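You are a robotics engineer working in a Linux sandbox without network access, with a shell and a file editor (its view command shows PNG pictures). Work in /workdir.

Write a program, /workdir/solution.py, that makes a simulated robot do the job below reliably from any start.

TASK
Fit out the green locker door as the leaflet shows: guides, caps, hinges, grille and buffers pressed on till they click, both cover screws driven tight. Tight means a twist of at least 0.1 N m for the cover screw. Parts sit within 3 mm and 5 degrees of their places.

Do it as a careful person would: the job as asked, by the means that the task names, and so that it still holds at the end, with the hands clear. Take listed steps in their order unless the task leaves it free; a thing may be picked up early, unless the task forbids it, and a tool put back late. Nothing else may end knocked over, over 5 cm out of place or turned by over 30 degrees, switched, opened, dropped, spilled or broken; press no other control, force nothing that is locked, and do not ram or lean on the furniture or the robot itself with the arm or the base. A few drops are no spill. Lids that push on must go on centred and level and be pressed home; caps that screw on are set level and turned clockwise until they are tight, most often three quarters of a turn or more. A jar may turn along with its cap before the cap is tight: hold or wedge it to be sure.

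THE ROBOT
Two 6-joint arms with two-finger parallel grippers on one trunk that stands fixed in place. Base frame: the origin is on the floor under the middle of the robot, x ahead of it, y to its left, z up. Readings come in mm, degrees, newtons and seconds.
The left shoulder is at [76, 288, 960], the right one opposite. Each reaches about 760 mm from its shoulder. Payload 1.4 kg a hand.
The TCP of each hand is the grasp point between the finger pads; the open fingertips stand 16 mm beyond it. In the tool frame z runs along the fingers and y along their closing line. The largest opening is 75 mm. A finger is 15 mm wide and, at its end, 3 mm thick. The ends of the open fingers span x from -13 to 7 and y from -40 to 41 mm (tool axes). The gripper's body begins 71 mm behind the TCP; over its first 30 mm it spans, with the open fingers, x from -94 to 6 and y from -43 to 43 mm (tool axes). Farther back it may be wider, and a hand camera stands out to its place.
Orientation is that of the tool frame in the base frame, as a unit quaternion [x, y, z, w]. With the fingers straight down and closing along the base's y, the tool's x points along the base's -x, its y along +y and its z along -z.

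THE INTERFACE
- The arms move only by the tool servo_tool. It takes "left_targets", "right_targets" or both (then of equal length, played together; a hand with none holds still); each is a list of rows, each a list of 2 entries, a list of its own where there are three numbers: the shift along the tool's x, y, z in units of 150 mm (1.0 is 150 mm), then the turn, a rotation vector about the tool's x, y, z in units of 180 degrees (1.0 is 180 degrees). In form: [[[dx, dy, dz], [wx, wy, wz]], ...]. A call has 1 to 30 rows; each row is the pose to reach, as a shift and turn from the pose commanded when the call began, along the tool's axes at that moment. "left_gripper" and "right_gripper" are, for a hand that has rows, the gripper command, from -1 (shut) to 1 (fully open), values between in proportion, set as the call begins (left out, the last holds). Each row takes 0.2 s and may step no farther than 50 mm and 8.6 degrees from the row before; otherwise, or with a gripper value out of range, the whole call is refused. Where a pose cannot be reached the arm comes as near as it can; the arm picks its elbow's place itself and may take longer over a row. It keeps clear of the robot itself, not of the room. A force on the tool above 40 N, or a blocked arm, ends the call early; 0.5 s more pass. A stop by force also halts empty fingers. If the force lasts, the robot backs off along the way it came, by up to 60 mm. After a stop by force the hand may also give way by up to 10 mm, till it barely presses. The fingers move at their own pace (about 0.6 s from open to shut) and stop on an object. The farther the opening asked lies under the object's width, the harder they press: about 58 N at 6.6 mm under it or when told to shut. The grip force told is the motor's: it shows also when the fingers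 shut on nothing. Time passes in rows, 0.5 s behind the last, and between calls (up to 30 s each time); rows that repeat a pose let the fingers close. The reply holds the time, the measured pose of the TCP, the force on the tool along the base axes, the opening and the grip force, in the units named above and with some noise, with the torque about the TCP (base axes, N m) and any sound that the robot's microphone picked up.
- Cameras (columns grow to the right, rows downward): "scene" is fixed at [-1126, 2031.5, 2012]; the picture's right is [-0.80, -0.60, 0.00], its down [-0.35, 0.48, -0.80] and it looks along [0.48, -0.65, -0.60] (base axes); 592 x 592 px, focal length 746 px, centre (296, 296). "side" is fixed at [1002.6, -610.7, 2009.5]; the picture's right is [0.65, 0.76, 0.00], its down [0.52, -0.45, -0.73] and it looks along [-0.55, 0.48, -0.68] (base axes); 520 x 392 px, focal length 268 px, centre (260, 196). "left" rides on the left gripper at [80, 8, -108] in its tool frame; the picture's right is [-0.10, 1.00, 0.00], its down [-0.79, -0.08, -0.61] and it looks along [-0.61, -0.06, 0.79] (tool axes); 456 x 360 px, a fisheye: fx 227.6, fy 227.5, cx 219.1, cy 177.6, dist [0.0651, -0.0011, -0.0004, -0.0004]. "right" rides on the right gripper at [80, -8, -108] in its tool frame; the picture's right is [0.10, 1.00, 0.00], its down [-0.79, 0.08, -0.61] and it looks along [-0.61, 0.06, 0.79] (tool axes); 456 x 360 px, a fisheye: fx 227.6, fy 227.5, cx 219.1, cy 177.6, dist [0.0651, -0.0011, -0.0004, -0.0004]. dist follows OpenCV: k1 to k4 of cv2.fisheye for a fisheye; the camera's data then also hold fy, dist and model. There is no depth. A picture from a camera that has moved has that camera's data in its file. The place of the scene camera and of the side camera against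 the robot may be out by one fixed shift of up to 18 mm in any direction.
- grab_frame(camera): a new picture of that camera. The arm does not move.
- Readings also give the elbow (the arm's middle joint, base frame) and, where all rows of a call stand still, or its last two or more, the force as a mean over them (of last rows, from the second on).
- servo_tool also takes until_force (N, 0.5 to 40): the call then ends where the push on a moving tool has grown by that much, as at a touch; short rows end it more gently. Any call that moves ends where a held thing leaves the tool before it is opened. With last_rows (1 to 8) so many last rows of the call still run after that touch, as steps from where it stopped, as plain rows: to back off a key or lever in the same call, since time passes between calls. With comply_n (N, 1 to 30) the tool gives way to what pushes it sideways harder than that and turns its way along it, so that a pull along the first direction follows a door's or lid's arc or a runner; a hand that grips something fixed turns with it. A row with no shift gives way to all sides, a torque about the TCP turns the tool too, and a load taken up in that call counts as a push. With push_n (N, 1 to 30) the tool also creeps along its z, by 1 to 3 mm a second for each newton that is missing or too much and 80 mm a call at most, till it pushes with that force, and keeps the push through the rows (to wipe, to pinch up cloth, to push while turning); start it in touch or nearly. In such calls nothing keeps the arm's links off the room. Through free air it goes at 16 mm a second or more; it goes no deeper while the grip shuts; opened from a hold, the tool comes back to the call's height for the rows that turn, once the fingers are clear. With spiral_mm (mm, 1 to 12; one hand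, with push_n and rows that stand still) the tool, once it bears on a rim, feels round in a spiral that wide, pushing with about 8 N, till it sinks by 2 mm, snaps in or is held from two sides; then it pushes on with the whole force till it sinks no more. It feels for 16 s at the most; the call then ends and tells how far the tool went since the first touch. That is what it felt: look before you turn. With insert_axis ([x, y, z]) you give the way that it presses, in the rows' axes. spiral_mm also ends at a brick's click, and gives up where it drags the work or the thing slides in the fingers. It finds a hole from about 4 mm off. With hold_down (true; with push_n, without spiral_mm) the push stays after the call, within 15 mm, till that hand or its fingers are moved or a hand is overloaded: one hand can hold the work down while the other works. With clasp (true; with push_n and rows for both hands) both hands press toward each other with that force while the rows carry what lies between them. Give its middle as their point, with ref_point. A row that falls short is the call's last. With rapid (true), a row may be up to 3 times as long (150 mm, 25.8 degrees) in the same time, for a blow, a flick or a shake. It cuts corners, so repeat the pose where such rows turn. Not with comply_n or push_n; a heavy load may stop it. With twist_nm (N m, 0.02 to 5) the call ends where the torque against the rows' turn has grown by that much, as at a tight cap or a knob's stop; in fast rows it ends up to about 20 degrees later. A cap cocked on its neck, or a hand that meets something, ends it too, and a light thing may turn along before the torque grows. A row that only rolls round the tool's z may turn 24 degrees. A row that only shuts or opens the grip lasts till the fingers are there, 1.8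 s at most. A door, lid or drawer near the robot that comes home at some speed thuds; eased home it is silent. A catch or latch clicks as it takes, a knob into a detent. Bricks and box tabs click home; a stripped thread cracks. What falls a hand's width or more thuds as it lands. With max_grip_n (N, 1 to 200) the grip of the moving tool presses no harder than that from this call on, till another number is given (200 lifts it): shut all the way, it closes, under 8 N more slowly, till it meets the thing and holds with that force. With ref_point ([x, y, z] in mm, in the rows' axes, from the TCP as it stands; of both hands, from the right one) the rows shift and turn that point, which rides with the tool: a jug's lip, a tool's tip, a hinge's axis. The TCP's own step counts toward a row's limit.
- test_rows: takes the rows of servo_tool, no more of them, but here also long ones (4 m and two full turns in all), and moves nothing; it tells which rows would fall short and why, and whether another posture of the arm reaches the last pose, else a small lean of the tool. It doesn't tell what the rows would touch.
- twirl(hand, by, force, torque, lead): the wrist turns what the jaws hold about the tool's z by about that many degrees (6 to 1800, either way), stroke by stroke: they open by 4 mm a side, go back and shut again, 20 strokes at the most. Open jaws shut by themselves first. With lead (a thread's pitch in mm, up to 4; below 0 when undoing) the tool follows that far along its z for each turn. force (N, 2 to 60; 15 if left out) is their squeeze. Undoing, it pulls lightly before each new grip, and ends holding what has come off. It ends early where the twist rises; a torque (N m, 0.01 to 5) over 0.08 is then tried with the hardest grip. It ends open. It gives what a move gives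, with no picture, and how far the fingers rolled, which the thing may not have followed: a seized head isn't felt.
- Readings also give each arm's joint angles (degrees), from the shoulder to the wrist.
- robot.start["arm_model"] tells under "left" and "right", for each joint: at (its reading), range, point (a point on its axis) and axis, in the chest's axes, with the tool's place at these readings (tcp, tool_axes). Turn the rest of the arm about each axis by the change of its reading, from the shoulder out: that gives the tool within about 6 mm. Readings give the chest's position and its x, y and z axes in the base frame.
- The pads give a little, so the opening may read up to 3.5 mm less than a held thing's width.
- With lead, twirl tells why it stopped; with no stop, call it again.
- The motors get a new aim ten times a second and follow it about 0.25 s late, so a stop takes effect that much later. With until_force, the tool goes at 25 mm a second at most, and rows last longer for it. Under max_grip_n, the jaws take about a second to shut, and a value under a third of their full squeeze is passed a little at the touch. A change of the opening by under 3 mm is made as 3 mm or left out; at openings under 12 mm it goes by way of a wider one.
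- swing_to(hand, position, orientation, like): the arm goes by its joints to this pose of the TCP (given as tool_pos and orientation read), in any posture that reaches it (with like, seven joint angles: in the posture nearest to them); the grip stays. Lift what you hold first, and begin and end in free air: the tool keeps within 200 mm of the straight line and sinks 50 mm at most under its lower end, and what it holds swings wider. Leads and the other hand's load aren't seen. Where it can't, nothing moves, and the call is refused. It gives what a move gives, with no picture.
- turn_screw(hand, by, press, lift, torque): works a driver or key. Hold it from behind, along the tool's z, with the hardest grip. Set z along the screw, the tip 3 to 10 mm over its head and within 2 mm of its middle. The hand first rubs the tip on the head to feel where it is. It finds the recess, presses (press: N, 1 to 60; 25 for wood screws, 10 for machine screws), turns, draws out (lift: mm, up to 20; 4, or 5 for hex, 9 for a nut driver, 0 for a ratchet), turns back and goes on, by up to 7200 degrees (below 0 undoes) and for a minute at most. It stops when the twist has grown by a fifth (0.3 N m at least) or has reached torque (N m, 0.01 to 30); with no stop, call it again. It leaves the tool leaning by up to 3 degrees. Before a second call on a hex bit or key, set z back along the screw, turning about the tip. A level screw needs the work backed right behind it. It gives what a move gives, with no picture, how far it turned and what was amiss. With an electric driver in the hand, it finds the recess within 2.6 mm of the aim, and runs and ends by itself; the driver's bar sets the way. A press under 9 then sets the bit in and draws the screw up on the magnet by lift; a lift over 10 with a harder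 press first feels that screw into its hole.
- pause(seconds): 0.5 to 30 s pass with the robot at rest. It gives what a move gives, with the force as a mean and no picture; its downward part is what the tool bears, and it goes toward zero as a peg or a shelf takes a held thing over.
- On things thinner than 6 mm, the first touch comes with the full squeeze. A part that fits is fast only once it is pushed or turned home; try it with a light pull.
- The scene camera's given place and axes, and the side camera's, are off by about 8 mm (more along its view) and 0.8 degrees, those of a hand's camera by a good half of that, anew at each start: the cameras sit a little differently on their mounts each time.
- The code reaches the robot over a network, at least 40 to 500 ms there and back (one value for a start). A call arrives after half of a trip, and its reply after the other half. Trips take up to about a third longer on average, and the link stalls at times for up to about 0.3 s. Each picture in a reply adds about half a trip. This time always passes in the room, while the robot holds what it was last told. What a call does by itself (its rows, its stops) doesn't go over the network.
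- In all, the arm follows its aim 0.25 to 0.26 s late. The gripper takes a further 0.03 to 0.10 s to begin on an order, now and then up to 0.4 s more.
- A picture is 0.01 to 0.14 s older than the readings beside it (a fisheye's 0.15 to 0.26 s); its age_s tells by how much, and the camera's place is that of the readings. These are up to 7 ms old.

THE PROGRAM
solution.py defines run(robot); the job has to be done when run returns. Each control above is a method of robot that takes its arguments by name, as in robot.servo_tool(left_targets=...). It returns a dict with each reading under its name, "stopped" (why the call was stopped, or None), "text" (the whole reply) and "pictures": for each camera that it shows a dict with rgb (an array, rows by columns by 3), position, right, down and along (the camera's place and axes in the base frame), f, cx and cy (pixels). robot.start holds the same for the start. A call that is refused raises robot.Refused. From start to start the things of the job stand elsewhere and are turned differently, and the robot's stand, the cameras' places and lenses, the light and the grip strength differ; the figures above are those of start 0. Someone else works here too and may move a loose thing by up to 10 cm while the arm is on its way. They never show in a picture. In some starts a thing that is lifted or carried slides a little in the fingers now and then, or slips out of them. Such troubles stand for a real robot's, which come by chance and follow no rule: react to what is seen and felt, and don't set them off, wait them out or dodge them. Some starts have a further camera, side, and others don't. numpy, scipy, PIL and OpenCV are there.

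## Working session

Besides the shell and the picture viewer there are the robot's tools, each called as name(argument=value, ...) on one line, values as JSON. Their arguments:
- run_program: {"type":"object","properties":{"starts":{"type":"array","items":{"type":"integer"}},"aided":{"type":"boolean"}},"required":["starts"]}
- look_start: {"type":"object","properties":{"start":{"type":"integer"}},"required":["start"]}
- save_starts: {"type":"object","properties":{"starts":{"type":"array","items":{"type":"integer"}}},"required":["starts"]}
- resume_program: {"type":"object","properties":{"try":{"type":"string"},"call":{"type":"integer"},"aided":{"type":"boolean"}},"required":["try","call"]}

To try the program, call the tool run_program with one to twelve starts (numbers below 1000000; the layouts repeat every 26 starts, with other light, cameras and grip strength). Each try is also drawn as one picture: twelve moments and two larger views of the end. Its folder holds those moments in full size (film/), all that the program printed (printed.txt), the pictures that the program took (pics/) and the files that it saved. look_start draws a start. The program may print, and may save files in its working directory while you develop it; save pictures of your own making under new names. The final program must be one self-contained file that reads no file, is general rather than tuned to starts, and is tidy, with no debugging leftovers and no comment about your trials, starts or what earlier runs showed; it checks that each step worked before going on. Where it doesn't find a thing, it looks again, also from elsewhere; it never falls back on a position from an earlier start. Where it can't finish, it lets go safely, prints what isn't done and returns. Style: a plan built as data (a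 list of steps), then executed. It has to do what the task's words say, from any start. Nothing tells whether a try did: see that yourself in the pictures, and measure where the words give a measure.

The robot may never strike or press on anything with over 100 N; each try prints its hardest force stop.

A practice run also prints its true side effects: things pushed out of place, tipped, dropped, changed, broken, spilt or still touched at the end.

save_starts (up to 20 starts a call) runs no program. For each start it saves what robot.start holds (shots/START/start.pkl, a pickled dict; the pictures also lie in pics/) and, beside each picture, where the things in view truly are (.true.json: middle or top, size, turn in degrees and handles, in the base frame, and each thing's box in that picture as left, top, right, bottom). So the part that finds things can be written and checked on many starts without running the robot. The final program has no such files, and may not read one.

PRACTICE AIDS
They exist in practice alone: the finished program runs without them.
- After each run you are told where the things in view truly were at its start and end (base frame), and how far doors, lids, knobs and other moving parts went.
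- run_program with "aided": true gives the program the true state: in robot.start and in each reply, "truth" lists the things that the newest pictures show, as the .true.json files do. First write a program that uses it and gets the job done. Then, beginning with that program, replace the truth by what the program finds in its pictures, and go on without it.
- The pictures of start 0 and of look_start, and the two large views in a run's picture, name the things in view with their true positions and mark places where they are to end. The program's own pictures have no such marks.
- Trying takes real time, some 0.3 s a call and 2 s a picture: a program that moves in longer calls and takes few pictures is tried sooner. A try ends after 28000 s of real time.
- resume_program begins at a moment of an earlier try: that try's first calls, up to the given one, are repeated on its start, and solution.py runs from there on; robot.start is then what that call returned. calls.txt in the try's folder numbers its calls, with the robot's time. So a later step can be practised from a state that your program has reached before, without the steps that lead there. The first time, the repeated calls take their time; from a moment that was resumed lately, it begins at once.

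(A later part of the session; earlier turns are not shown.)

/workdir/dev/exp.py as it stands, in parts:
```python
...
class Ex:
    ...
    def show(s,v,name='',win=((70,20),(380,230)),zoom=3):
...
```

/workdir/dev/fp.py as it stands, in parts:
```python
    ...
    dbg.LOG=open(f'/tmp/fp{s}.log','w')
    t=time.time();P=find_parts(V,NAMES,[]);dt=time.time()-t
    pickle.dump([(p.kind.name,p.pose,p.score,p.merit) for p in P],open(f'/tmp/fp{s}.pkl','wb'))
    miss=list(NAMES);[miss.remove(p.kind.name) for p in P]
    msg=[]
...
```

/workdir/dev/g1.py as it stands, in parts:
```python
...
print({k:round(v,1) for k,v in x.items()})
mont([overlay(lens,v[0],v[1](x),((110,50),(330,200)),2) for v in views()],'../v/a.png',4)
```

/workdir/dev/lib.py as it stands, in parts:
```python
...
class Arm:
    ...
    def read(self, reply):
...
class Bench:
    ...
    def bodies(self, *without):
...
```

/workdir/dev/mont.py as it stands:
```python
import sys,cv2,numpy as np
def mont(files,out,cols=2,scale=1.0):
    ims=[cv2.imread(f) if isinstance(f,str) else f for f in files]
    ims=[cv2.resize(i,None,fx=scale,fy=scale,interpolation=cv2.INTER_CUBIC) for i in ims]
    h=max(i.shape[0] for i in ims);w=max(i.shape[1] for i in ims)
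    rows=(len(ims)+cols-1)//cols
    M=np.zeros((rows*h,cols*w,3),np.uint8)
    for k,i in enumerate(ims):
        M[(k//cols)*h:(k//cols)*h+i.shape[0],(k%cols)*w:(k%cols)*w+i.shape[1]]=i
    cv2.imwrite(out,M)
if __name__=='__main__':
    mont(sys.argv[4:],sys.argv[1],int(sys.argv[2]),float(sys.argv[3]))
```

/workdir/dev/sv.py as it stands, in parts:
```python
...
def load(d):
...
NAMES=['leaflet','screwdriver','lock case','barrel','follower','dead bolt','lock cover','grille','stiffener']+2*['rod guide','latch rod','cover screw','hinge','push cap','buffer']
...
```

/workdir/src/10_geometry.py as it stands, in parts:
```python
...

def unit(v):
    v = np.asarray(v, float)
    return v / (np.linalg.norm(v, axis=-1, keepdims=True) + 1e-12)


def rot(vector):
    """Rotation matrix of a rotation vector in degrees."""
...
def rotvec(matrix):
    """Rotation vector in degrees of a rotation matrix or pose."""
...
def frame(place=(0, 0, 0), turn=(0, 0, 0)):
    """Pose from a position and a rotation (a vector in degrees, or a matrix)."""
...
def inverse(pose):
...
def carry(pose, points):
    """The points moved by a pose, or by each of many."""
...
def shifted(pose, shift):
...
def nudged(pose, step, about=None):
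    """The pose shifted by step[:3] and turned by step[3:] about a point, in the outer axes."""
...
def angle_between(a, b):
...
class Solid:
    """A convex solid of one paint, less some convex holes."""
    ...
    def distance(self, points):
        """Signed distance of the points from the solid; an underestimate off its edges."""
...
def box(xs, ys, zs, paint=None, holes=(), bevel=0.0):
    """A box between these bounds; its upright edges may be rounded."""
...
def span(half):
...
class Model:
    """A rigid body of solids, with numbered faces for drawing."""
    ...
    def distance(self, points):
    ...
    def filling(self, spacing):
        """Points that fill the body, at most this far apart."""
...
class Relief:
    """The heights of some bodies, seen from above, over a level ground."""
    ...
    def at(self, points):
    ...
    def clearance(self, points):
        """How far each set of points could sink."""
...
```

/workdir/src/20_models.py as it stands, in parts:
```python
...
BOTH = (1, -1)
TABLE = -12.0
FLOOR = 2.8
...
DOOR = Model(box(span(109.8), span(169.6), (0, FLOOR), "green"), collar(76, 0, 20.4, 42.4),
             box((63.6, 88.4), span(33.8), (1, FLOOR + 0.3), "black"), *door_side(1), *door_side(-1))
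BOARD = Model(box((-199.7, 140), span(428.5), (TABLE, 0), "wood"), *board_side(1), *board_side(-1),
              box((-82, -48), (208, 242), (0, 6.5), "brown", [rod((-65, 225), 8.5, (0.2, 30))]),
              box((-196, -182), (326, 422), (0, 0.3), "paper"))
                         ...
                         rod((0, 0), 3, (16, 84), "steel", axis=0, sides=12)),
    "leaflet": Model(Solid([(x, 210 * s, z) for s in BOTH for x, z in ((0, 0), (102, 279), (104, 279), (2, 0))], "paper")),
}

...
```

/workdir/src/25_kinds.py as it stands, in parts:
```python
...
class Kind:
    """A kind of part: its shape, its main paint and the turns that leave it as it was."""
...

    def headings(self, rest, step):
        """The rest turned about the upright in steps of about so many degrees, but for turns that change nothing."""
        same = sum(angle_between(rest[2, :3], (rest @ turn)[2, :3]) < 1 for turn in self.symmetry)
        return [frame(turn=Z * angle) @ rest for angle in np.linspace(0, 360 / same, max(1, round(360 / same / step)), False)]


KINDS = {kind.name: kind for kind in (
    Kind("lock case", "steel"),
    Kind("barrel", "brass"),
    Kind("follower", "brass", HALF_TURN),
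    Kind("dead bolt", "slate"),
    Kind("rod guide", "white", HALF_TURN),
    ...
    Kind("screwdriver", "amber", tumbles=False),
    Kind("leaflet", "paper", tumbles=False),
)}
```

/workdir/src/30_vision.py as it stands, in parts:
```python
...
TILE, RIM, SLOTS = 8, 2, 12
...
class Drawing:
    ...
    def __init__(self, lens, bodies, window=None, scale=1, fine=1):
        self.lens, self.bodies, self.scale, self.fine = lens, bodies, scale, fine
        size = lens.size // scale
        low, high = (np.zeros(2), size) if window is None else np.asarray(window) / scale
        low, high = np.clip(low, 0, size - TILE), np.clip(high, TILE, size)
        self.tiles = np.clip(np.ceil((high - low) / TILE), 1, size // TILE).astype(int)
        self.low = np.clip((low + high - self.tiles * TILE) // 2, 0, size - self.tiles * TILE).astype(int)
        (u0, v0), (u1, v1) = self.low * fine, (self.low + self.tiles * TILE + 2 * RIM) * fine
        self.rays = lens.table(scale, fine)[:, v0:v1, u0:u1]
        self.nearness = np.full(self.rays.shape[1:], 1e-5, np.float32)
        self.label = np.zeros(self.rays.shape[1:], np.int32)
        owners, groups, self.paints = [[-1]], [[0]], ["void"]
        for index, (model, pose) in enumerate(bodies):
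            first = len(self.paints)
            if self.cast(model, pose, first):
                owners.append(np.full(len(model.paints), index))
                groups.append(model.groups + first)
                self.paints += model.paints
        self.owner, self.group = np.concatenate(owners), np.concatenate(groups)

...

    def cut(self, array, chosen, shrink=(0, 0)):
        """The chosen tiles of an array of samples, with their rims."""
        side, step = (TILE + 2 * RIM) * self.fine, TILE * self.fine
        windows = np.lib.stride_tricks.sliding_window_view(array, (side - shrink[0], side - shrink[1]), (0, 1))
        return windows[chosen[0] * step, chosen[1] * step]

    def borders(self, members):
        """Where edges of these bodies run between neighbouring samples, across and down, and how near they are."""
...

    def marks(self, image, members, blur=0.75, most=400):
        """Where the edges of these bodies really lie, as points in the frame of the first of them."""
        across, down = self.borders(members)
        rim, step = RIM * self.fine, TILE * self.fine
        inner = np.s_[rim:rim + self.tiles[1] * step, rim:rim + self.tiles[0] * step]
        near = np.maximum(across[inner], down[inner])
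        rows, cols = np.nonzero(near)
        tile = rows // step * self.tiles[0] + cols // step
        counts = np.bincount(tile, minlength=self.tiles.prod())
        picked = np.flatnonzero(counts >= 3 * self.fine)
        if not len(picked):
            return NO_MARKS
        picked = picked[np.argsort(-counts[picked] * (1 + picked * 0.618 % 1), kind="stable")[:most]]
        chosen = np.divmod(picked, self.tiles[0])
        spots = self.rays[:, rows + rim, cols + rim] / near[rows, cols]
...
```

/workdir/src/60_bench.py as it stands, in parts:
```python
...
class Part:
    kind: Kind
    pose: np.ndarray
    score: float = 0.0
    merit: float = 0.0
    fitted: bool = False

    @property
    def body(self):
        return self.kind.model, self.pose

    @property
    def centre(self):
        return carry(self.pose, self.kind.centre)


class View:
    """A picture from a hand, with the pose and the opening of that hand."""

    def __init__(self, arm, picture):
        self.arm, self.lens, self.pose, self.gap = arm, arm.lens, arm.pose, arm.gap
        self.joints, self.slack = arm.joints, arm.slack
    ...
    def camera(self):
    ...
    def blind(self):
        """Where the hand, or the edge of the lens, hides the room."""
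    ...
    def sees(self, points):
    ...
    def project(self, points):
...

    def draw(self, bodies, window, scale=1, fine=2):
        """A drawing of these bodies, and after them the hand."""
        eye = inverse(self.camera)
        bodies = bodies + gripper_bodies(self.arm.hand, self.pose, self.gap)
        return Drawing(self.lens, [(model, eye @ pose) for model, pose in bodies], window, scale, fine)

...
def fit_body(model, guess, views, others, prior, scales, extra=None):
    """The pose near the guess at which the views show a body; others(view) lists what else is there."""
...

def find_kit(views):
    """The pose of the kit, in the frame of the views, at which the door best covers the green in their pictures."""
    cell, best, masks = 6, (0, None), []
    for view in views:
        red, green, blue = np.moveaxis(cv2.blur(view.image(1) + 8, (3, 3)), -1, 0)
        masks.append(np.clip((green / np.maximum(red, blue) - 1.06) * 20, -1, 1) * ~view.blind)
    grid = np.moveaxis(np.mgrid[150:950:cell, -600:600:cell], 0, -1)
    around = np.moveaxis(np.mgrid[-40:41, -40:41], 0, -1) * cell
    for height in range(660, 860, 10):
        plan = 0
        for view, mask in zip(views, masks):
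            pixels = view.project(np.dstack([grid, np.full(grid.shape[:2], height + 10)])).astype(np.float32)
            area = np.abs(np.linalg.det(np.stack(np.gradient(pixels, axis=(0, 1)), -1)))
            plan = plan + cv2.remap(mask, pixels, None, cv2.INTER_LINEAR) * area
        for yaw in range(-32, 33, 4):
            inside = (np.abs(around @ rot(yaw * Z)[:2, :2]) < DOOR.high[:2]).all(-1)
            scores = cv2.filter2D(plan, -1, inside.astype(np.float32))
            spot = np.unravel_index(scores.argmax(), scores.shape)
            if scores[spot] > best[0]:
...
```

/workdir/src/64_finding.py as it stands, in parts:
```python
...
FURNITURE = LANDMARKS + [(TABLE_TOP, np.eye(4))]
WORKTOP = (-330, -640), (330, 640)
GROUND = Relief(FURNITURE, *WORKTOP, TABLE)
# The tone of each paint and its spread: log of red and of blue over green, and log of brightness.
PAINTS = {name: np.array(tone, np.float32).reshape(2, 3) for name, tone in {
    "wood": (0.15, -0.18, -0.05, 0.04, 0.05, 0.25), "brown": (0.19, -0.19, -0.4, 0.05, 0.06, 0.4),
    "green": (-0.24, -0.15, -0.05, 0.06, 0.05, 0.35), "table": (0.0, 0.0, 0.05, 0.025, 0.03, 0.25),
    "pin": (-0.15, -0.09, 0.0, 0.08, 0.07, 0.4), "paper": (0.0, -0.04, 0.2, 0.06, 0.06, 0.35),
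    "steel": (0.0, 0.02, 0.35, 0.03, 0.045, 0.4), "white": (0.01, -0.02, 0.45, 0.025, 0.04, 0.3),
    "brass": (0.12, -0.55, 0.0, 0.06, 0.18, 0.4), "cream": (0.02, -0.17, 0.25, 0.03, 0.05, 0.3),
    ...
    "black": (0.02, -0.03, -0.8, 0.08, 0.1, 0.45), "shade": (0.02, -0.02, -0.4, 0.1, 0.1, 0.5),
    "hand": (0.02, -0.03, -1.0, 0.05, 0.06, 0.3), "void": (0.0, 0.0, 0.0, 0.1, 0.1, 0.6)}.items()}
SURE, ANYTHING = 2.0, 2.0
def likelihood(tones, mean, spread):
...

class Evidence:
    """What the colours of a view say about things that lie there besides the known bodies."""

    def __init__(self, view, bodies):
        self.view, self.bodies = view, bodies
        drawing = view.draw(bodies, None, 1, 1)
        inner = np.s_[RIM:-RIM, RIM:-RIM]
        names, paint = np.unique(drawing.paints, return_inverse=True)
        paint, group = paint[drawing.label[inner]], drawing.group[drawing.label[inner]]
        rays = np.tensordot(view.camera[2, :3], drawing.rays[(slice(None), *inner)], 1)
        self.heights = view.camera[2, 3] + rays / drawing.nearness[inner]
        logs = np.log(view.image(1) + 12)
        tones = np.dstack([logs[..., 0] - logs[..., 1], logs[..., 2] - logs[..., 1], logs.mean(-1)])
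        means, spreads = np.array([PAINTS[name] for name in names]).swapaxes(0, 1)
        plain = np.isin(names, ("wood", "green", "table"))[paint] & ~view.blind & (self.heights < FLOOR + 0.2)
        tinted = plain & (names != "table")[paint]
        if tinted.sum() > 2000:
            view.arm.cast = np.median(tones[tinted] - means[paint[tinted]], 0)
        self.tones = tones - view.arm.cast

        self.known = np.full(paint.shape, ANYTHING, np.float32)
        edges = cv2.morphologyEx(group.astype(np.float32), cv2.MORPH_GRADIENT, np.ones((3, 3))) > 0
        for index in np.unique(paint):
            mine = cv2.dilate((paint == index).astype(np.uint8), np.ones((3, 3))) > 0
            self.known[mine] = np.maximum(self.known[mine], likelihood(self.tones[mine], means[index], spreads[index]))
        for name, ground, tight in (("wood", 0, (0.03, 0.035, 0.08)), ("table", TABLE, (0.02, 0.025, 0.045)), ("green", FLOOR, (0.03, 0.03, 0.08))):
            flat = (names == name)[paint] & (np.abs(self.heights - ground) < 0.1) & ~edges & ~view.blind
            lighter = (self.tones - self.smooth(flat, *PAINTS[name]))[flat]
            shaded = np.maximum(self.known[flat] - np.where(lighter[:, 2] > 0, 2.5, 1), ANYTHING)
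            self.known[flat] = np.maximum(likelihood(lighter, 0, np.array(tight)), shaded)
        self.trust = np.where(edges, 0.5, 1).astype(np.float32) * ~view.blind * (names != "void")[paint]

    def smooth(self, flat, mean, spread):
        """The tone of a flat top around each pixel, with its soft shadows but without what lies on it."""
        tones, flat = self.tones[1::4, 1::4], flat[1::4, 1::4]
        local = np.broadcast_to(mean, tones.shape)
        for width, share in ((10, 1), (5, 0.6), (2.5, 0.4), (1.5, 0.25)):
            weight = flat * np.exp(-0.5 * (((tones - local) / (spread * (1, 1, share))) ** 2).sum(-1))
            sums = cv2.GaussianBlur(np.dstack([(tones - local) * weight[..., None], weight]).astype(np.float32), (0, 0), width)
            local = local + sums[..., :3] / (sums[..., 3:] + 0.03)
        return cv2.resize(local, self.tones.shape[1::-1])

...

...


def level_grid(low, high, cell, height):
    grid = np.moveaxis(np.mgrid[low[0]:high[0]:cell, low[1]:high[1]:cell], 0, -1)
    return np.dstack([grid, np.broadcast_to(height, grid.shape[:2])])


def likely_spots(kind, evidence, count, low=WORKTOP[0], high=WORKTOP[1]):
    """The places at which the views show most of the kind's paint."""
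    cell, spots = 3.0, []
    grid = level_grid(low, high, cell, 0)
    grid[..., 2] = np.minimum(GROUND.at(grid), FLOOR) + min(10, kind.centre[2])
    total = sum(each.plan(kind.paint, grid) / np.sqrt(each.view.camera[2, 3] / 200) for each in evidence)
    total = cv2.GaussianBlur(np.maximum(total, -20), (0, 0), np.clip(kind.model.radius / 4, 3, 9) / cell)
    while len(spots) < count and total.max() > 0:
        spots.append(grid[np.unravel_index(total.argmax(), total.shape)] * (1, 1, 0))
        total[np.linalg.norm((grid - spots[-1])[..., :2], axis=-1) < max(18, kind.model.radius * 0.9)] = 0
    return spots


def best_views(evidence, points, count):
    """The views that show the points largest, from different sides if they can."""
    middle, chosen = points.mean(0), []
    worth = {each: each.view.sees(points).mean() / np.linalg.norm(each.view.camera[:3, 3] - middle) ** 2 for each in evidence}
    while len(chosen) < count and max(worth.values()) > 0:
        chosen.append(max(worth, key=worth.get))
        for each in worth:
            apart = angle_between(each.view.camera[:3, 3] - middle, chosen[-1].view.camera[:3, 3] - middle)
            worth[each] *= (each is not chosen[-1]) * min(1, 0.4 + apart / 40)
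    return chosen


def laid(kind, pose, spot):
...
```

View /workdir/v/a.png

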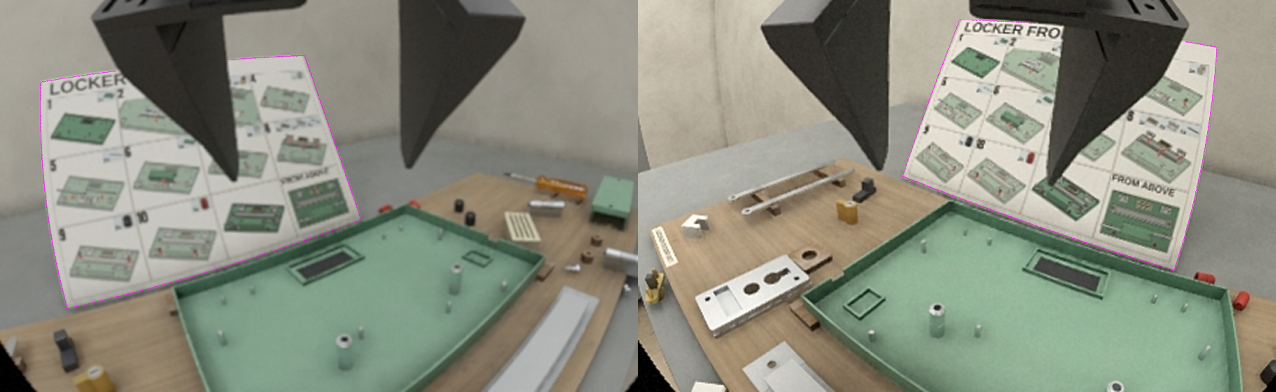

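```bash
cd /workdir; python - <<'E'
s=open('src/20_models.py').read()
s=s.replace('''    "leaflet": Model(Solid([(x, 210 * s, z) for s in BOTH for x, z in ((0, 0), (102, 279), (104, 279), (2, 0))], "paper")),
''','''    "leaflet": Model(Solid([(x, 210 * s, z) for s in BOTH for x, z in ((0, 4), (145, 265), (148, 264), (3, 4))], "print"),
                     box((0, 193), span(210), (0, 4), "print")),
''')
open('src/20_models.py','w').write(s)
s=open('src/25_kinds.py').read()
s=s.replace('Kind("leaflet", "paper"','Kind("leaflet", "print"')
s=s.replace('''    def headings(self''','''    def twins(self, pose):
        """The poses in which it would look much the same."""
        poses = [pose]
        for axis in (Z, X, Y):
            other = pose @ nudged(np.eye(4), np.r_[0, 0, 0, 180 * axis], self.model.middle)
            if self.tumbles and all(np.linalg.norm(self.apart(other, each)[3:]) > 10 for each in poses):
                poses.append(other)
        return poses[1:]

    def headings(self''')
open('src/25_kinds.py','w').write(s)
s=open('src/30_vision.py').read()
s=s.replace('''        low, high = np.clip(low, 0, size - TILE), np.clip(high, TILE, size)
        self.tiles = np.clip(np.ceil((high - low) / TILE), 1, size // TILE).astype(int)
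        self.low = np.clip((low + high - self.tiles * TILE) // 2, 0, size - self.tiles * TILE).astype(int)
''','''        first = np.clip(low // TILE, 0, size // TILE - 1).astype(int)
        self.low, self.tiles = first * TILE, np.clip(np.ceil(high / TILE) - first, 1, size // TILE - first).astype(int)
''')
s=s.replace('''    def marks(self, image''','''    def misfit(self, image, chosen):
        """For each chosen tile, the log of what is left unexplained when every face takes its own colour."""
        return np.log((self.paint(image, chosen, 0.8)[-1] ** 2).mean((1, 2)) + 4)

    def marks(self, image''')
open('src/30_vision.py','w').write(s)
s=open('src/60_bench.py').read()
i=s.index('def find_kit')
s=s[:i]+'''def level_grid(low, high, cell, height):
    grid = np.moveaxis(np.mgrid[low[0]:high[0]:cell, low[1]:high[1]:cell], 0, -1)
    return np.dstack([grid, np.broadcast_to(height, grid.shape[:2])])


def best_rectangle(plan, grid, low, high, headings):
    """The most that a rectangle can cover of a plan, and its pose there."""
    cell, best = grid[1, 0, 0] - grid[0, 0, 0], []
    around = np.moveaxis(np.mgrid[-40:41, -40:41], 0, -1) * cell
    for heading in headings:
        spots = around @ rot(heading * Z)[:2, :2]
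        inside = ((spots > low) & (spots < high)).all(-1).astype(np.float32)
        scores = cv2.filter2D(plan, -1, inside, borderType=cv2.BORDER_CONSTANT)
        best.append((scores.max(), frame(grid[np.unravel_index(scores.argmax(), scores.shape)], heading * Z)))
    return max(best, key=first)


def find_kit(views):
    """The pose of the kit, in the frame of the views, at which the door best covers the green in their pictures."""
    masks, found = [], []
    for view in views:
        red, green, blue = np.moveaxis(cv2.blur(view.image(1) + 8, (3, 3)), -1, 0)
        masks.append(np.clip((green / np.maximum(red, blue) - 1.06) * 20, -1, 1) * ~view.blind)
    for height in range(670, 870, 10):
        grid = level_grid((150, -600), (950, 600), 6, height)
        plan = sum(view.plan(mask, grid) for view, mask in zip(views, masks))
        found.append(best_rectangle(plan, grid, DOOR.low[:2], DOOR.high[:2], range(-32, 33, 4)))
    score, pose = max(found, key=first)
    return shifted(pose, -DOOR.middle) if score > 8000 else None
'''
s=s.replace('''    def draw(self, bodies, window''','''    def plan(self, values, grid):
        """Values of the pixels, summed into the cells of a grid in the room."""
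        pixels = self.project(grid).astype(np.float32)
        (a, b), (c, d) = np.moveaxis(np.gradient(pixels, axis=(0, 1)), -1, 1)
        return cv2.remap(values, pixels, None, cv2.INTER_LINEAR) * np.abs(a * d - b * c)

    def draw(self, bodies, window''')
s=s.replace("    score: float = 0.0\n    merit: float = 0.0\n","    score: float = 0.0\n    merit: float = 0.0\n")
open('src/60_bench.py','w').write(s)
s=open('src/10_geometry.py').read()
s=s.replace('''def unit(v):''','''def first(items):
    return items[0]


def unit(v):''')
open('src/10_geometry.py','w').write(s)
s=open('src/30_vision.py').read()
s=s.replace('''        first = np.clip(low // TILE, 0, size // TILE - 1).astype(int)
        self.low, self.tiles = first * TILE, np.clip(np.ceil(high / TILE) - first, 1, size // TILE - first).astype(int)
''','''        corner = np.clip(low // TILE, 0, size // TILE - 1).astype(int)
        self.low, self.tiles = corner * TILE, np.clip(np.ceil(high / TILE) - corner, 1, size // TILE - corner).astype(int)
''')
open('src/30_vision.py','w').write(s)

s=open('src/64_finding.py').read()
i=s.index('class Evidence')
s=s[:i].replace('''"hand": (0.02''','''"print": (-0.04, -0.05, 0.0, 0.1, 0.08, 0.4),
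    "hand": (0.02''')+'''class Evidence:
    """What a view says about things that lie there besides the known bodies."""

    def __init__(self, view, bodies):
        self.view, self.bodies = view, list(bodies)
        self.logs = np.log(view.image(1) + 12)
        self.tones = np.dstack([self.logs[..., 0] - self.logs[..., 1], self.logs[..., 2] - self.logs[..., 1], self.logs.mean(-1)])
        self.known, self.heights, self.trust = np.zeros((3, *view.blind.shape), np.float32)
        drawing = view.draw(self.bodies, None, 1, 1)
        paints = np.array(drawing.paints)
        tops = [drawing.inner((paints == name)[drawing.label]) & ~view.blind for name in ("wood", "green", "table")]
        tinted = np.concatenate([self.tones[top] - PAINTS[name][0] for top, name in zip(tops, ("wood", "green"))])
        if len(tinted) > 2000:
            view.arm.cast = np.median(tinted, 0)
        self.tones -= view.arm.cast
        self.expect(drawing, np.ones(view.blind.shape, bool))
        for top, name, level, tight in zip(tops, ("wood", "green", "table"), (0, FLOOR, TABLE),
                                           ((0.03, 0.035, 0.08), (0.03, 0.03, 0.08), (0.02, 0.025, 0.045))):
            flat = top & (np.abs(self.heights - level) < 0.1) & (self.trust == 1)
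            lighter = (self.tones - self.smooth(flat, *PAINTS[name]))[flat]
            shaded = np.maximum(self.known[flat] - np.where(lighter[:, 2] > 0, 2.5, 1), ANYTHING)
            self.known[flat] = np.maximum(likelihood(lighter, 0, np.array(tight)), shaded)

    def expect(self, drawing, mask):
        """Take what a drawing shows at these pixels as known."""
        area, label = drawing.area, drawing.inner(drawing.label)
        names, paint = np.unique(drawing.paints, return_inverse=True)
        known, square = np.full(label.shape, ANYTHING, np.float32), np.ones((3, 3))
        for index in np.unique(paint[label]):
            mine = cv2.dilate((paint[label] == index).astype(np.uint8), square) > 0
            known[mine] = np.maximum(known[mine], likelihood(self.tones[area][mine], *PAINTS[names[index]]))
        edges = cv2.morphologyEx(drawing.group[label].astype(np.float32), cv2.MORPH_GRADIENT, square) > 0
        trust = np.where(edges, 0.5, 1) * ~self.view.blind[area] * (label > 0)
        heights = self.view.camera[2, 3] + drawing.inner(np.tensordot(self.view.camera[2, :3], drawing.rays, 1) / drawing.nearness)
        for old, new in ((self.known, known), (self.trust, trust), (self.heights, heights)):
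            old[area][mask] = new[mask]

    def add(self, body):
        drawing = self.view.draw([body] + self.bodies, self.view.window(*body, 3), 1, 1)
        mine = cv2.dilate(drawing.inner(drawing.owner[drawing.label] == 0).astype(np.uint8), np.ones((3, 3))) > 0
        self.expect(drawing, mine)
        self.trust[drawing.area][mine] *= 0.3
        self.bodies.append(body)

    def smooth(self, flat, mean, spread):
        """The tone of a flat top around each pixel, with its soft shadows but without what lies on it."""
        tones, flat = self.tones[1::4, 1::4], flat[1::4, 1::4]
        local = np.broadcast_to(mean, tones.shape)
        for width, share in ((10, 1), (5, 0.6), (2.5, 0.4), (1.5, 0.25)):
            weight = flat * np.exp(-0.5 * (((tones - local) / (spread * (1, 1, share))) ** 2).sum(-1))
            sums = cv2.GaussianBlur(np.dstack([(tones - local) * weight[..., None], weight]).astype(np.float32), (0, 0), width)
            local = local + sums[..., :3] / (sums[..., 3:] + 0.03)
        return cv2.resize(local, self.tones.shape[1::-1])

    def plan(self, paint, grid):
        """The odds that this paint shows in each cell of a level grid."""
        odds = np.clip(likelihood(self.tones, *PAINTS[paint]) - self.known, -SURE, SURE) * self.trust
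        odds[(odds < 0) & (self.heights > grid[..., 2].max() + 8)] *= 0.3
        return self.view.plan(odds, grid)

    def colours(self, body):
        """How much better the colours are explained with this body, and the pixels that it takes."""
        drawing = self.view.draw([body] + self.bodies, self.view.window(*body, 2), 1, 1)
        mine = drawing.inner(drawing.owner[drawing.label] == 0)
        label = drawing.inner(drawing.label)[mine]
        tones, trust, known = (values[drawing.area][mine] for values in (self.tones, self.trust, self.known))
        mean, spread = np.array([PAINTS[paint] for paint in drawing.paints]).swapaxes(0, 1)[:, label]
        faces, plain = drawing.group[label], likelihood(tones, mean, spread)
        weight = trust * np.exp(np.minimum(plain, 3) - 3)
        shade = (np.bincount(faces, weight * (tones[:, 2] - mean[:, 2])) / (np.bincount(faces, weight) + 1))[faces]
        even = likelihood(tones, mean + shade[:, None] * Z, spread * (1, 1, 0.35)) - 0.5 * (shade / spread[:, 2]) ** 2
        return np.tanh((np.logaddexp(even - 0.7, plain - 1) - known) / (2 * SURE)) @ trust, trust.sum()

    def edges(self, body):
        """How much better the edges are explained with this body, and the tiles that its edges cross."""
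        window = self.view.window(*body, 2)
        drawing, empty = self.view.draw([body] + self.bodies, window), self.view.draw(self.bodies, window)
        chosen = np.nonzero(drawing.crossed([0]) * (drawing.area_tiles(~self.view.blind) > 0.5))
        if not len(chosen[0]):
            return 0.0, 0
        image = 60 * self.logs
        return (empty.misfit(image, chosen) - drawing.misfit(image, chosen)).sum(), len(chosen[0])


def likely_spots(kind, evidence, count, low=WORKTOP[0], high=WORKTOP[1]):
    """The places at which the views show most of the kind's paint."""
    cell, spots = 3.0, []
    grid = level_grid(low, high, cell, 0)
    ground = GROUND.at(grid)
    grid[..., 2] = np.minimum(ground, FLOOR) + min(8, kind.centre[2])
    total = sum(each.plan(kind.paint, grid) for each in evidence) * (ground >= TABLE)
    total = cv2.GaussianBlur(np.maximum(total, -10), (0, 0), np.clip(kind.model.radius / 4, 3, 7) / cell)
    while len(spots) < count and total.max() > 0:
        spots.append(grid[np.unravel_index(total.argmax(), total.shape)] * (1, 1, 0))
        total[np.linalg.norm((grid - spots[-1])[..., :2], axis=-1) < np.clip(kind.model.radius * 0.9, 18, 45)] = 0
    return spots


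def best_views(evidence, points, count):
    """The views that show the points largest, from different sides if they can."""
    middle, chosen = points.mean(0), []
    worth = {each: each.view.sees(points).mean() / np.linalg.norm(each.view.camera[:3, 3] - middle) ** 2 for each in evidence}
    while len(chosen) < count and max(worth.values()) > 0:
        chosen.append(max(worth, key=worth.get))
        for each in worth:
            apart = angle_between(each.view.camera[:3, 3] - middle, chosen[-1].view.camera[:3, 3] - middle)
            worth[each] *= (each is not chosen[-1]) * min(1, 0.4 + apart / 40)
    return chosen


def laid(kind, pose, spot):
    """The pose shifted so that the part lies on the furniture with its centre over the spot."""
    pose = shifted(pose, (spot - carry(pose, kind.centre)) * (1, 1, 0))
    return shifted(pose, -Z * GROUND.clearance(carry(pose, kind.filling)))


def outlines(kind, evidence, poses, spot, reach):
    """For each pose, the shift within reach at which the part's outline best covers its paint, and how well."""
    cell, level = kind.cell, np.clip(GROUND.at(spot), TABLE, FLOOR)
    half, slide = int((kind.model.radius * 1.15 + 25) / cell), int(reach / cell)
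    grid = level_grid(spot - (half + slide) * cell, spot + (half + slide + 0.5) * cell, cell, level)
    plans = np.dstack([each.plan(kind.paint, grid) for each in evidence])
    eyes = np.array([each.view.camera[:3, 3] for each in evidence], np.float32)[:, None]
    found = []
    for pose in poses:
        points = carry(pose, kind.filling).astype(np.float32)
        cast = eyes[..., :2] + (points[:, :2] - eyes[..., :2]) * (eyes[..., 2:] - level) / np.maximum(eyes[..., 2:] - points[:, 2:], 20)
        cells = np.clip((cast - spot[:2]) / cell + half + 0.5, 0, 2 * half).astype(int)
        low, high = cells.min((0, 1)), cells.max((0, 1)) + 1
        outline = np.zeros((*(high - low), len(eyes)), np.float32)
        outline[cells[..., 0] - low[0], cells[..., 1] - low[1], np.arange(len(eyes))[:, None]] = 1
        scores = cv2.matchTemplate(plans[low[0]:high[0] + 2 * slide, low[1]:high[1] + 2 * slide], outline, cv2.TM_CCORR)
        shift = (np.array(np.unravel_index(scores.argmax(), scores.shape)) - slide) * cell
        found.append((scores.max(), shifted(pose, (*shift, 0))))
    return sorted(found, key=first, reverse=True)


def rough_poses(kind, evidence, spot, count):
    """The most promising poses of a part near a spot."""
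    radius = kind.model.radius
    step, rests = np.degrees(2.6 * kind.cell / radius), kind.rests[:1 if radius > 70 else None]
    poses = [shifted(pose, spot + np.clip(GROUND.at(spot), TABLE, FLOOR) * Z) for rest, _ in rests for pose in kind.headings(rest, step * 1.5)]
    found = outlines(kind, evidence, poses, spot, max(14, radius * 0.9))
    spot = carry(found[0][1], kind.centre) * (1, 1, 0)
    poses = [pose for rest, _ in kind.rests for pose in kind.headings(rest, step)]
    if radius > 40:
        axis = np.argmax(kind.model.high - kind.model.low)
        poses = [pose for pose in poses if any(abs(pose[:3, axis] @ other[:3, axis]) > np.cos(np.radians(2 * step)) for _, other in found[:6])]
    around = np.array([X, Y, -X, -Y])
    slope = (GROUND.at(spot + around * radius * 0.8) > TABLE + 1) @ around
    if slope.any() and kind.tumbles:
        leans = (20, 40) if radius < 30 else (np.degrees(6 / radius), np.degrees(13 / radius))
        poses += [frame(turn=np.cross(unit(slope), Z) * lean) @ pose for lean in leans for pose in poses]
    chosen = []
    for _, pose in outlines(kind, evidence, [laid(kind, pose, spot) for pose in poses], spot, 10):
        if len(chosen) < count and all(np.linalg.norm(kind.apart(pose, other)[3:]) > 35 for other in chosen):
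            chosen.append(pose)
    return chosen


def judged(kind, pose, evidence):
    """The part at this pose, with how much of the views it explains and how well."""
    colours, pixels = np.sum([each.colours((kind.model, pose)) for each in evidence], 0)
    edges, tiles = np.sum([each.edges((kind.model, pose)) for each in evidence], 0)
    part = Part(kind, pose, colours / 30 + edges, min(2 * colours / (pixels + 20), edges / (tiles + 2)))
    part.info = "%d/%.2f/%.2f" % (part.score, 2 * colours / (pixels + 20), edges / (tiles + 2))  #DBG
    return part


def refined(kind, pose, evidence, scales):
    """The part near this pose that fits the views."""
    turn = min(12, 300 / kind.model.radius)
    pose, _ = fit_body(kind.model, pose, [each.view for each in evidence], lambda view: evidence[0].bodies,
                       np.array([6, 6, 4, turn, turn, turn]), scales)
    return judged(kind, pose, evidence)


def ranked(parts):
    return sorted(parts, key=lambda part: -part.score)


def find_near(kind, evidence, spot):
    """The best account of a part of this kind near the spot, or None."""
    radius = kind.model.radius
    around = np.array([X, Y, -X, -Y, 0 * Z]) * min(radius, 80) * 0.6
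    evidence = best_views(evidence, spot + around + np.clip(GROUND.at(spot), TABLE, FLOOR) * Z, 4)
    if not evidence:
        return None
    parts = ranked(refined(kind, pose, evidence, (2, 2, 1)) for pose in rough_poses(kind, evidence, spot, 6 if radius < 45 else 3))
    if parts[0].merit < 0:
        return None
    parts = ranked(refined(kind, part.pose, evidence, (2, 1, 1)) for part in parts[:2])
    parts = ranked(parts + [refined(kind, pose, evidence, (2, 1, 1)) for pose in kind.twins(parts[0].pose)])
    log("   ", kind.name, parts[0].centre.round(), *["%s t%d" % (p.info, angle_between(p.pose[:3, 2], Z)) for p in parts])  #DBG
    return parts[0]


def overlap(a, b):
    """The share of the smaller of two parts that lies within the other."""
    small, large = sorted((a, b), key=lambda part: part.kind.model.radius)
    return np.mean(large.kind.model.distance(carry(inverse(large.pose) @ small.pose, small.kind.filling[::5])) < 1)


def find_leaflet(evidence):
    kind, grid = KINDS["leaflet"], level_grid((BOARD.high[0], -600), (330, 600), 6, TABLE)
    pose = best_rectangle(sum(each.plan(kind.paint, grid) for each in evidence), grid, (0, -215), (240, 215), range(-20, 21, 2))[1]
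    views = [each.view for each in best_views(evidence, carry(pose, kind.filling[::50]), 5)]
    return Part(kind, fit_body(kind.model, pose, views, lambda view: FURNITURE, np.array([30, 30, 1, 0.5, 0.5, 5]), (8, 8, 8, 4, 4, 2))[0])


def find_parts(evidence, names, low=WORKTOP[0], high=WORKTOP[1]):
    """As many of the named parts as the views show. Each one found becomes known to the evidence."""
    found, names = [], sorted(names, key=lambda name: -KINDS[name].model.radius)
    for spare, least in ((3, 0.45), (6, 0.2)):
        for name in list(names):
            offers = []
            for spot in likely_spots(KINDS[name], evidence, 1 + spare, low, high):
                part = find_near(KINDS[name], evidence, spot)
                if part and part.merit > least and all(overlap(part, other) < 0.15 for other in found):
                    offers.append(part)
                    if part.merit > 1.0:
                        break
            if offers:
                found.append(max(offers, key=lambda part: part.merit))
                names.remove(name)
                log("found", name, found[-1].centre.round(), found[-1].info)  #DBG
                for each in evidence:
                    each.add(found[-1].body)
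    return found
'''
s=s.replace("GROUND = Relief(FURNITURE, *WORKTOP, TABLE)","GROUND = Relief(FURNITURE, *WORKTOP, TABLE - 1)")
open('src/64_finding.py','w').write(s)
s=open('src/30_vision.py').read()
s=s.replace('''    def cut(self, array''','''    @property
    def area(self):
        """The pixels of the picture that are drawn."""
        return np.s_[self.low[1]:self.low[1] + self.tiles[1] * TILE, self.low[0]:self.low[0] + self.tiles[0] * TILE]

    def inner(self, samples):
        """An array of samples without its rim."""
        rim = RIM * self.fine
        return samples[rim:rim + self.tiles[1] * TILE * self.fine, rim:rim + self.tiles[0] * TILE * self.fine]

    def by_tile(self, values):
        return values.reshape(self.tiles[1], -1, self.tiles[0], len(values) // self.tiles[1]).mean((1, 3))

    def cut(self, array''')
s=s.replace('''        inner = np.s_[rim:rim + self.tiles[1] * step, rim:rim + self.tiles[0] * step]
        near = np.maximum(across[inner], down[inner])
''','''        near = np.maximum(self.inner(across), self.inner(down))
''')
open('src/30_vision.py','w').write(s)
s=open('src/64_finding.py').read()
s=s.replace('''        chosen = np.nonzero(drawing.crossed([0]) * (drawing.area_tiles(~self.view.blind) > 0.5))
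''','''        crossed = drawing.by_tile(sum(drawing.inner(border) for border in drawing.borders([0])))
        chosen = np.nonzero((crossed > 0) & (drawing.by_tile(self.view.blind[drawing.area]) < 0.5))
''')
open('src/64_finding.py','w').write(s)
s=open('dev/fp.py').read()
s=s.replace("P=find_parts(V,NAMES,[]);","E=[Evidence(v,FURNITURE) for v in V];L=find_leaflet(E);[e.add(L.body) for e in E];dbg.log('leaflet',L.pose[:3,3],rotvec(L.pose));P=find_parts(E,NAMES[1:]);")
s=s.replace("miss=list(NAMES)","miss=list(NAMES[1:])")
open('dev/fp.py','w').write(s)
E
cd dev; python build.py; export OMP_NUM_THREADS=1 OPENBLAS_NUM_THREADS=1; python fp.py 45; cut -c1-150 /tmp/fp45.log
```

```text
45 | 108s | missing | ['barrel', 'buffer'] | minmerit 0.28 | latch rod true [  5. 345.  14.] tilt 0 got [  5. 394.  15.] tilt 5 m1.28 | cover screw true [-140. -188.    4.] tilt 78 got [-79. 345.  15.] tilt 43 m1.20 | cover screw true [-206. -203.   -8.] tilt 78 got [-79. 345.  15.] tilt 43 m1.20 | buffer true [ 112. -193.    7.] tilt 90 got [ 134. -150.    7.] tilt 87 m0.45 | screwdriver true [ -18. -402.   20.] tilt 0 got [ -15. -403.   16.] tilt 0 m0.49
leaflet [354.6  70.2 -11.6] [ -0.1   0.2 -14.5]
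    stiffener [-162.   -0.    5.] 1581/1.65/1.85 t0 913/1.32/0.83 t165 859/1.39/0.66 t177
found stiffener [-162.   -0.    5.] 1581/1.65/1.85
    latch rod [-172.  207.    4.] 137/0.77/0.26 t11 135/0.79/0.24 t9 118/0.99/0.25 t73
    latch rod [-180.  215.   -1.] 125/1.62/0.29 t12 120/1.37/0.26 t9 117/1.35/0.24 t12
    latch rod [-248. -250.    4.] 72/0.79/0.42 t84 71/0.84/0.43 t84 65/0.84/0.33 t5
    latch rod [-172.  207.    4.] 137/0.77/0.26 t11 135/0.79/0.24 t9 118/0.99/0.25 t73
    latch rod [-180.  215.   -1.] 125/1.62/0.29 t12 120/1.37/0.26 t9 117/1.35/0.24 t12
    latch rod [-248. -250.    4.] 72/0.79/0.42 t84 71/0.84/0.43 t84 65/0.84/0.33 t5
    screwdriver [ -44. -403.   16.] 227/0.49/1.03 t0 131/0.29/0.55 t3
    screwdriver [ -47. -403.   18.] 254/0.36/1.21 t0 162/0.30/0.73 t2
found screwdriver [ -44. -403.   16.] 227/0.49/1.03
    lock cover [-146. -402.   25.] 712/1.44/1.52 t0 592/1.26/0.87 t179 565/1.36/0.72 t171
found lock cover [-146. -402.   25.] 712/1.44/1.52
    lock case [-134.  219.    5.] 1089/1.62/1.95 t0 1039/1.62/2.26 t179 1039/1.62/2.26 t179 873/1.44/1.40 t0 859/1.44/1.77 t179
found lock case [-134.  219.    5.] 1089/1.62/1.95
    grille [ -52. -227.    8.] 565/0.53/2.02 t1 285/0.48/1.42 t177 285/0.48/1.40 t178
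    grille [ -52. -227.    8.] 566/0.53/2.03 t1 285/0.49/1.41 t177 284/0.48/1.40 t178
found grille [ -52. -227.    8.] 565/0.53/2.02
    hinge [-230.  152.   -2.] 28/0.38/0.08 t146 15/0.30/0.00 t34 12/0.19/-0.01 t32 12/0.17/0.00 t150 12/0.24/-0.04 t147
    hinge [-194. -226.   13.] 215/0.94/1.38 t5 153/0.87/1.18 t79 111/0.64/0.83 t170 105/0.12/0.79 t174 86/0.11/0.56 t9
    hinge [ -56. -311.   12.] 284/0.73/1.88 t1 157/0.55/1.17 t79 119/0.32/0.80 t177 92/-0.19/0.81 t177 58/-0.18/0.50 t2
    hinge [-148.  375.   25.] 29/0.13/0.40 t81 19/-0.06/0.32 t77 -1/-0.39/0.23 t79 -8/-0.48/0.18 t99 -21/-1.04/0.28 t104
found hinge [-194. -226.   13.] 215/0.94/1.38
    hinge [-230.  152.   -2.] 28/0.38/0.08 t146 15/0.30/0.00 t34 12/0.19/-0.01 t32 12/0.17/0.00 t150 12/0.24/-0.04 t147
    hinge [ -56. -311.   12.] 284/0.73/1.88 t1 157/0.55/1.17 t79 119/0.32/0.80 t177 92/-0.19/0.81 t177 58/-0.18/0.50 t2
    hinge [-148.  375.   25.] 29/0.13/0.40 t81 19/-0.06/0.32 t77 -1/-0.39/0.23 t79 -8/-0.48/0.18 t99 -21/-1.04/0.28 t104
found hinge [ -56. -311.   12.] 284/0.73/1.88
    follower [-216.  300.    1.] 121/0.28/1.88 t1 81/0.24/1.30 t176 81/0.23/1.31 t176
    follower [-216.  299.    1.] 121/0.25/1.86 t0 119/0.25/1.82 t2 79/0.20/1.30 t175
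    dead bolt [ 70. 284.   6.] 130/0.73/1.70 t5 90/0.41/1.26 t4 73/0.26/0.89 t170 72/0.50/0.83 t147 68/0.25/0.78 t164
found dead bolt [ 70. 284.   6.] 130/0.73/1.70
    barrel [-217.  295.   -0.] 54/0.11/1.11 t88 54/0.03/1.15 t89 51/0.09/1.05 t100 50/0.12/0.92 t92 47/0.11/0.88 t85
    barrel [-217.  296.    1.] 52/0.08/1.03 t85 48/-0.02/1.03 t94 48/0.07/0.95 t102 46/0.02/0.86 t105 44/0.04/0.88 t84
    rod guide [-219.  149.   -4.] 199/1.17/1.81 t89 121/0.78/1.03 t92 115/0.77/1.01 t91
found rod guide [-219.  149.   -4.] 199/1.17/1.81
    rod guide [-144.  372.    9.] 138/1.10/1.66 t90 92/0.93/0.93 t88 92/0.92/0.94 t87
found rod guide [-144.  372.    9.] 138/1.10/1.66
    buffer [ 134. -150.    7.] 39/0.45/1.24 t87 38/0.42/1.21 t88 37/0.41/1.19 t98
    buffer [ 111. -192.    7.] 53/0.17/1.59 t91 50/0.05/1.46 t84 50/0.05/1.38 t80
    buffer [ 133. -149.    7.] 37/0.41/1.16 t91 37/0.46/1.08 t80 32/0.35/1.19 t102
found buffer [ 134. -150.    7.] 39/0.45/1.24
    buffer [ 111. -192.    7.] 53/0.17/1.59 t91 51/0.06/1.43 t80 50/0.05/1.38 t80
    push cap [  20. -210.   10.] 86/0.48/1.99 t0 77/0.43/1.63 t177 75/0.44/1.74 t178
    push cap [  58. -238.    9.] 73/0.35/1.84 t2 67/0.33/1.60 t178 65/0.33/1.60 t178
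found push cap [  20. -210.   10.] 86/0.48/1.99
    push cap [  58. -238.    9.] 73/0.35/1.84 t2 67/0.33/1.57 t179 65/0.33/1.60 t178
    cover screw [-142. -187.    4.] 37/0.17/1.18 t76 28/-0.12/0.83 t91 28/0.04/0.82 t104
    cover screw [ 13. 394.  11.] 35/1.11/0.76 t8 28/1.52/0.69 t124 19/0.58/0.39 t165
    cover screw [-73. 396.  11.] 31/1.44/0.72 t124 30/1.55/0.61 t56 28/1.17/0.75 t118
    cover screw [-80. 344.  16.] 35/1.43/1.20 t43 32/1.20/0.98 t133 29/1.28/0.69 t138
found cover screw [-80. 344.  16.] 35/1.43/1.20
    cover screw [-142. -187.    4.] 37/0.17/1.18 t76 28/-0.12/0.83 t91 28/0.04/0.82 t104
    cover screw [ 13. 394.  11.] 35/1.11/0.76 t8 28/1.52/0.69 t124 19/0.58/0.39 t165
    cover screw [-73. 396.  11.] 31/1.44/0.72 t124 30/1.55/0.61 t56 28/1.17/0.75 t118
    cover screw [-35. 345.  18.] 32/1.60/0.77 t73 31/1.55/0.69 t115 29/1.55/0.64 t119
found cover screw [-35. 345.  18.] 32/1.60/0.77
    latch rod [254. 296.  -5.] 39/0.55/0.41 t88 36/0.53/0.38 t87 27/0.51/0.28 t89
    latch rod [254. 296.  -5.] 39/0.55/0.40 t88 36/0.53/0.37 t87 26/0.49/0.28 t88
    latch rod [285. 295.  -5.] 24/0.50/0.27 t91 22/0.49/0.25 t89 22/0.50/0.26 t91
    latch rod [ 259. -116.  -12.] 38/0.03/0.75 t1 38/0.02/0.70 t1 35/0.01/0.70 t1
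    latch rod [  2. 394.  15.] 365/1.28/2.01 t5 334/1.23/1.84 t6 332/1.23/1.84 t6
found latch rod [  2. 394.  15.] 365/1.28/2.01
    latch rod [254. 296.  -5.] 39/0.55/0.41 t88 36/0.53/0.38 t87 27/0.51/0.28 t89
    latch rod [254. 296.  -5.] 39/0.55/0.40 t88 36/0.53/0.37 t87 26/0.49/0.28 t88
    latch rod [285. 295.  -5.] 24/0.50/0.27 t91 22/0.49/0.25 t89 22/0.50/0.26 t91
    latch rod [ 259. -116.  -12.] 38/0.03/0.75 t1 38/0.02/0.70 t1 35/0.01/0.70 t1
    latch rod [-278. -189.  -15.] 10/0.00/0.09 t4 6/0.00/0.05 t2 6/0.00/0.06 t88
    latch rod [406. 113.  -6.] 0/0.00/0.00 t89 0/0.00/0.00 t89 0/0.00/0.00 t89
found latch rod [254. 296.  -5.] 39/0.55/0.41
    follower [-216.  300.    1.] 121/0.28/1.88 t1 81/0.24/1.30 t176 81/0.23/1.31 t176
    follower [-216.  299.    1.] 121/0.25/1.86 t0 119/0.25/1.82 t2 79/0.20/1.30 t175
found follower [-216.  300.    1.] 121/0.28/1.88
    buffer [ 111. -192.    7.] 53/0.17/1.59 t91 51/0.06/1.43 t80 50/0.05/1.38 t80
    push cap [  58. -238.    9.] 73/0.35/1.84 t2 67/0.33/1.57 t179 65/0.33/1.60 t178
    push cap [-210. -225.    4.] 6/-0.13/0.38 t93 5/-0.19/0.32 t95 4/0.05/0.15 t101
    push cap [-205.  146.   -8.] 12/0.68/0.26 t80 10/0.65/0.20 t98 10/0.38/0.21 t87
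    push cap [-213.  293.   -5.] 4/0.32/0.11 t96 4/0.50/0.10 t76 -1/0.01/-0.05 t83
found push cap [  58. -238.    9.] 73/0.35/1.84
```

```bash
cd /workdir/dev; export OMP_NUM_THREADS=1 OPENBLAS_NUM_THREADS=1; python - <<'E'
from sv import *
from mont import mont
ims=[]
for s in ('45','41','26','36'):
    A,V,T=load(s)
    for a in A: a.cast=np.array([0,-.06,4.8],np.float32)
    E=[Evidence(v,FURNITURE) for v in V]
    g=level_grid((140,-600),(330,600),3,TABLE)
    W=sum(e.view.plan(e.trust,g) for e in E)
    for f in (lambda e:e.plan('print',g),lambda e:e.plan('paper',g),lambda e:e.view.plan(np.clip(7.5-e.known,-2,2)*e.trust,g)):
        p=sum(f(e) for e in E)/(W+.1);ims.append(np.repeat((p*60+128).clip(0,255).astype(np.uint8)[::-1,::-1,None],3,2))
mont(ims,'../v/a.png',3,1.2)
E
```

```text
(no output)
```

View /workdir/v/a.png

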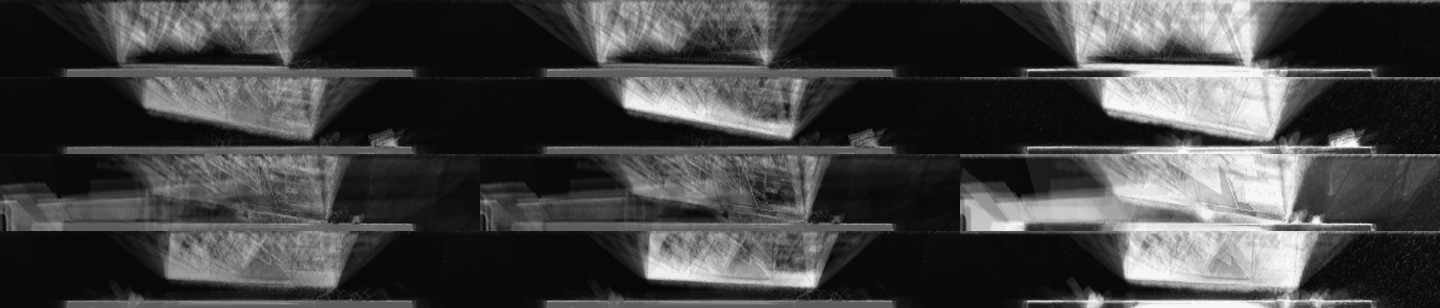

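```bash
cd /workdir/dev; export OMP_NUM_THREADS=1 OPENBLAS_NUM_THREADS=1; python - <<'E'
from sv import *
from mont import mont
np.set_printoptions(precision=2)
ims=[]
A,V,T=load('26')
for a in A: a.cast=np.array([0,-.06,4.8],np.float32)
for k in (7,8,9,22):
    e=Evidence(V[k],FURNITURE);print(V[k].arm.cast,[e.tones[tuple(V[k].project(np.array(p,float)).astype(int)[::-1].clip(0,350))] for p in ((200,450,-12),(180,330,-12),(200,-450,-12))])
    ims+=[e.view.images[1][:260,:,::-1].astype(np.uint8)[::-1,::-1],np.repeat((np.clip(7.5-e.known,-2,2)*e.trust*60+128).astype(np.uint8)[:260,:,None],3,2)[::-1,::-1]]
mont(ims,'../v/a.png',4,.8)
E
```

```text
[ 0.01 -0.09  4.88] [array([-0.  ,  0.  ,  0.18], dtype=float32), array([ 0.15, -0.19, -0.05], dtype=float32), array([-0.27, -0.16,  0.02], dtype=float32)]
[ 0.01 -0.08  4.77] [array([-0.01, -0.01,  0.17], dtype=float32), array([ 0.16, -0.2 , -0.17], dtype=float32), array([-0.24, -0.14,  0.19], dtype=float32)]
[ 0.01 -0.1   4.92] [array([ 0.17, -0.22, -0.18], dtype=float32), array([ 0.16, -0.23, -0.3 ], dtype=float32), array([-0.44, -0.26, -0.58], dtype=float32)]
[ 0.06 -0.13  4.88] [array([-0.12, -0.14, -0.4 ], dtype=float32), array([0.01, 0.02, 0.37], dtype=float32), array([-0.01,  0.  , -0.03], dtype=float32)]
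```

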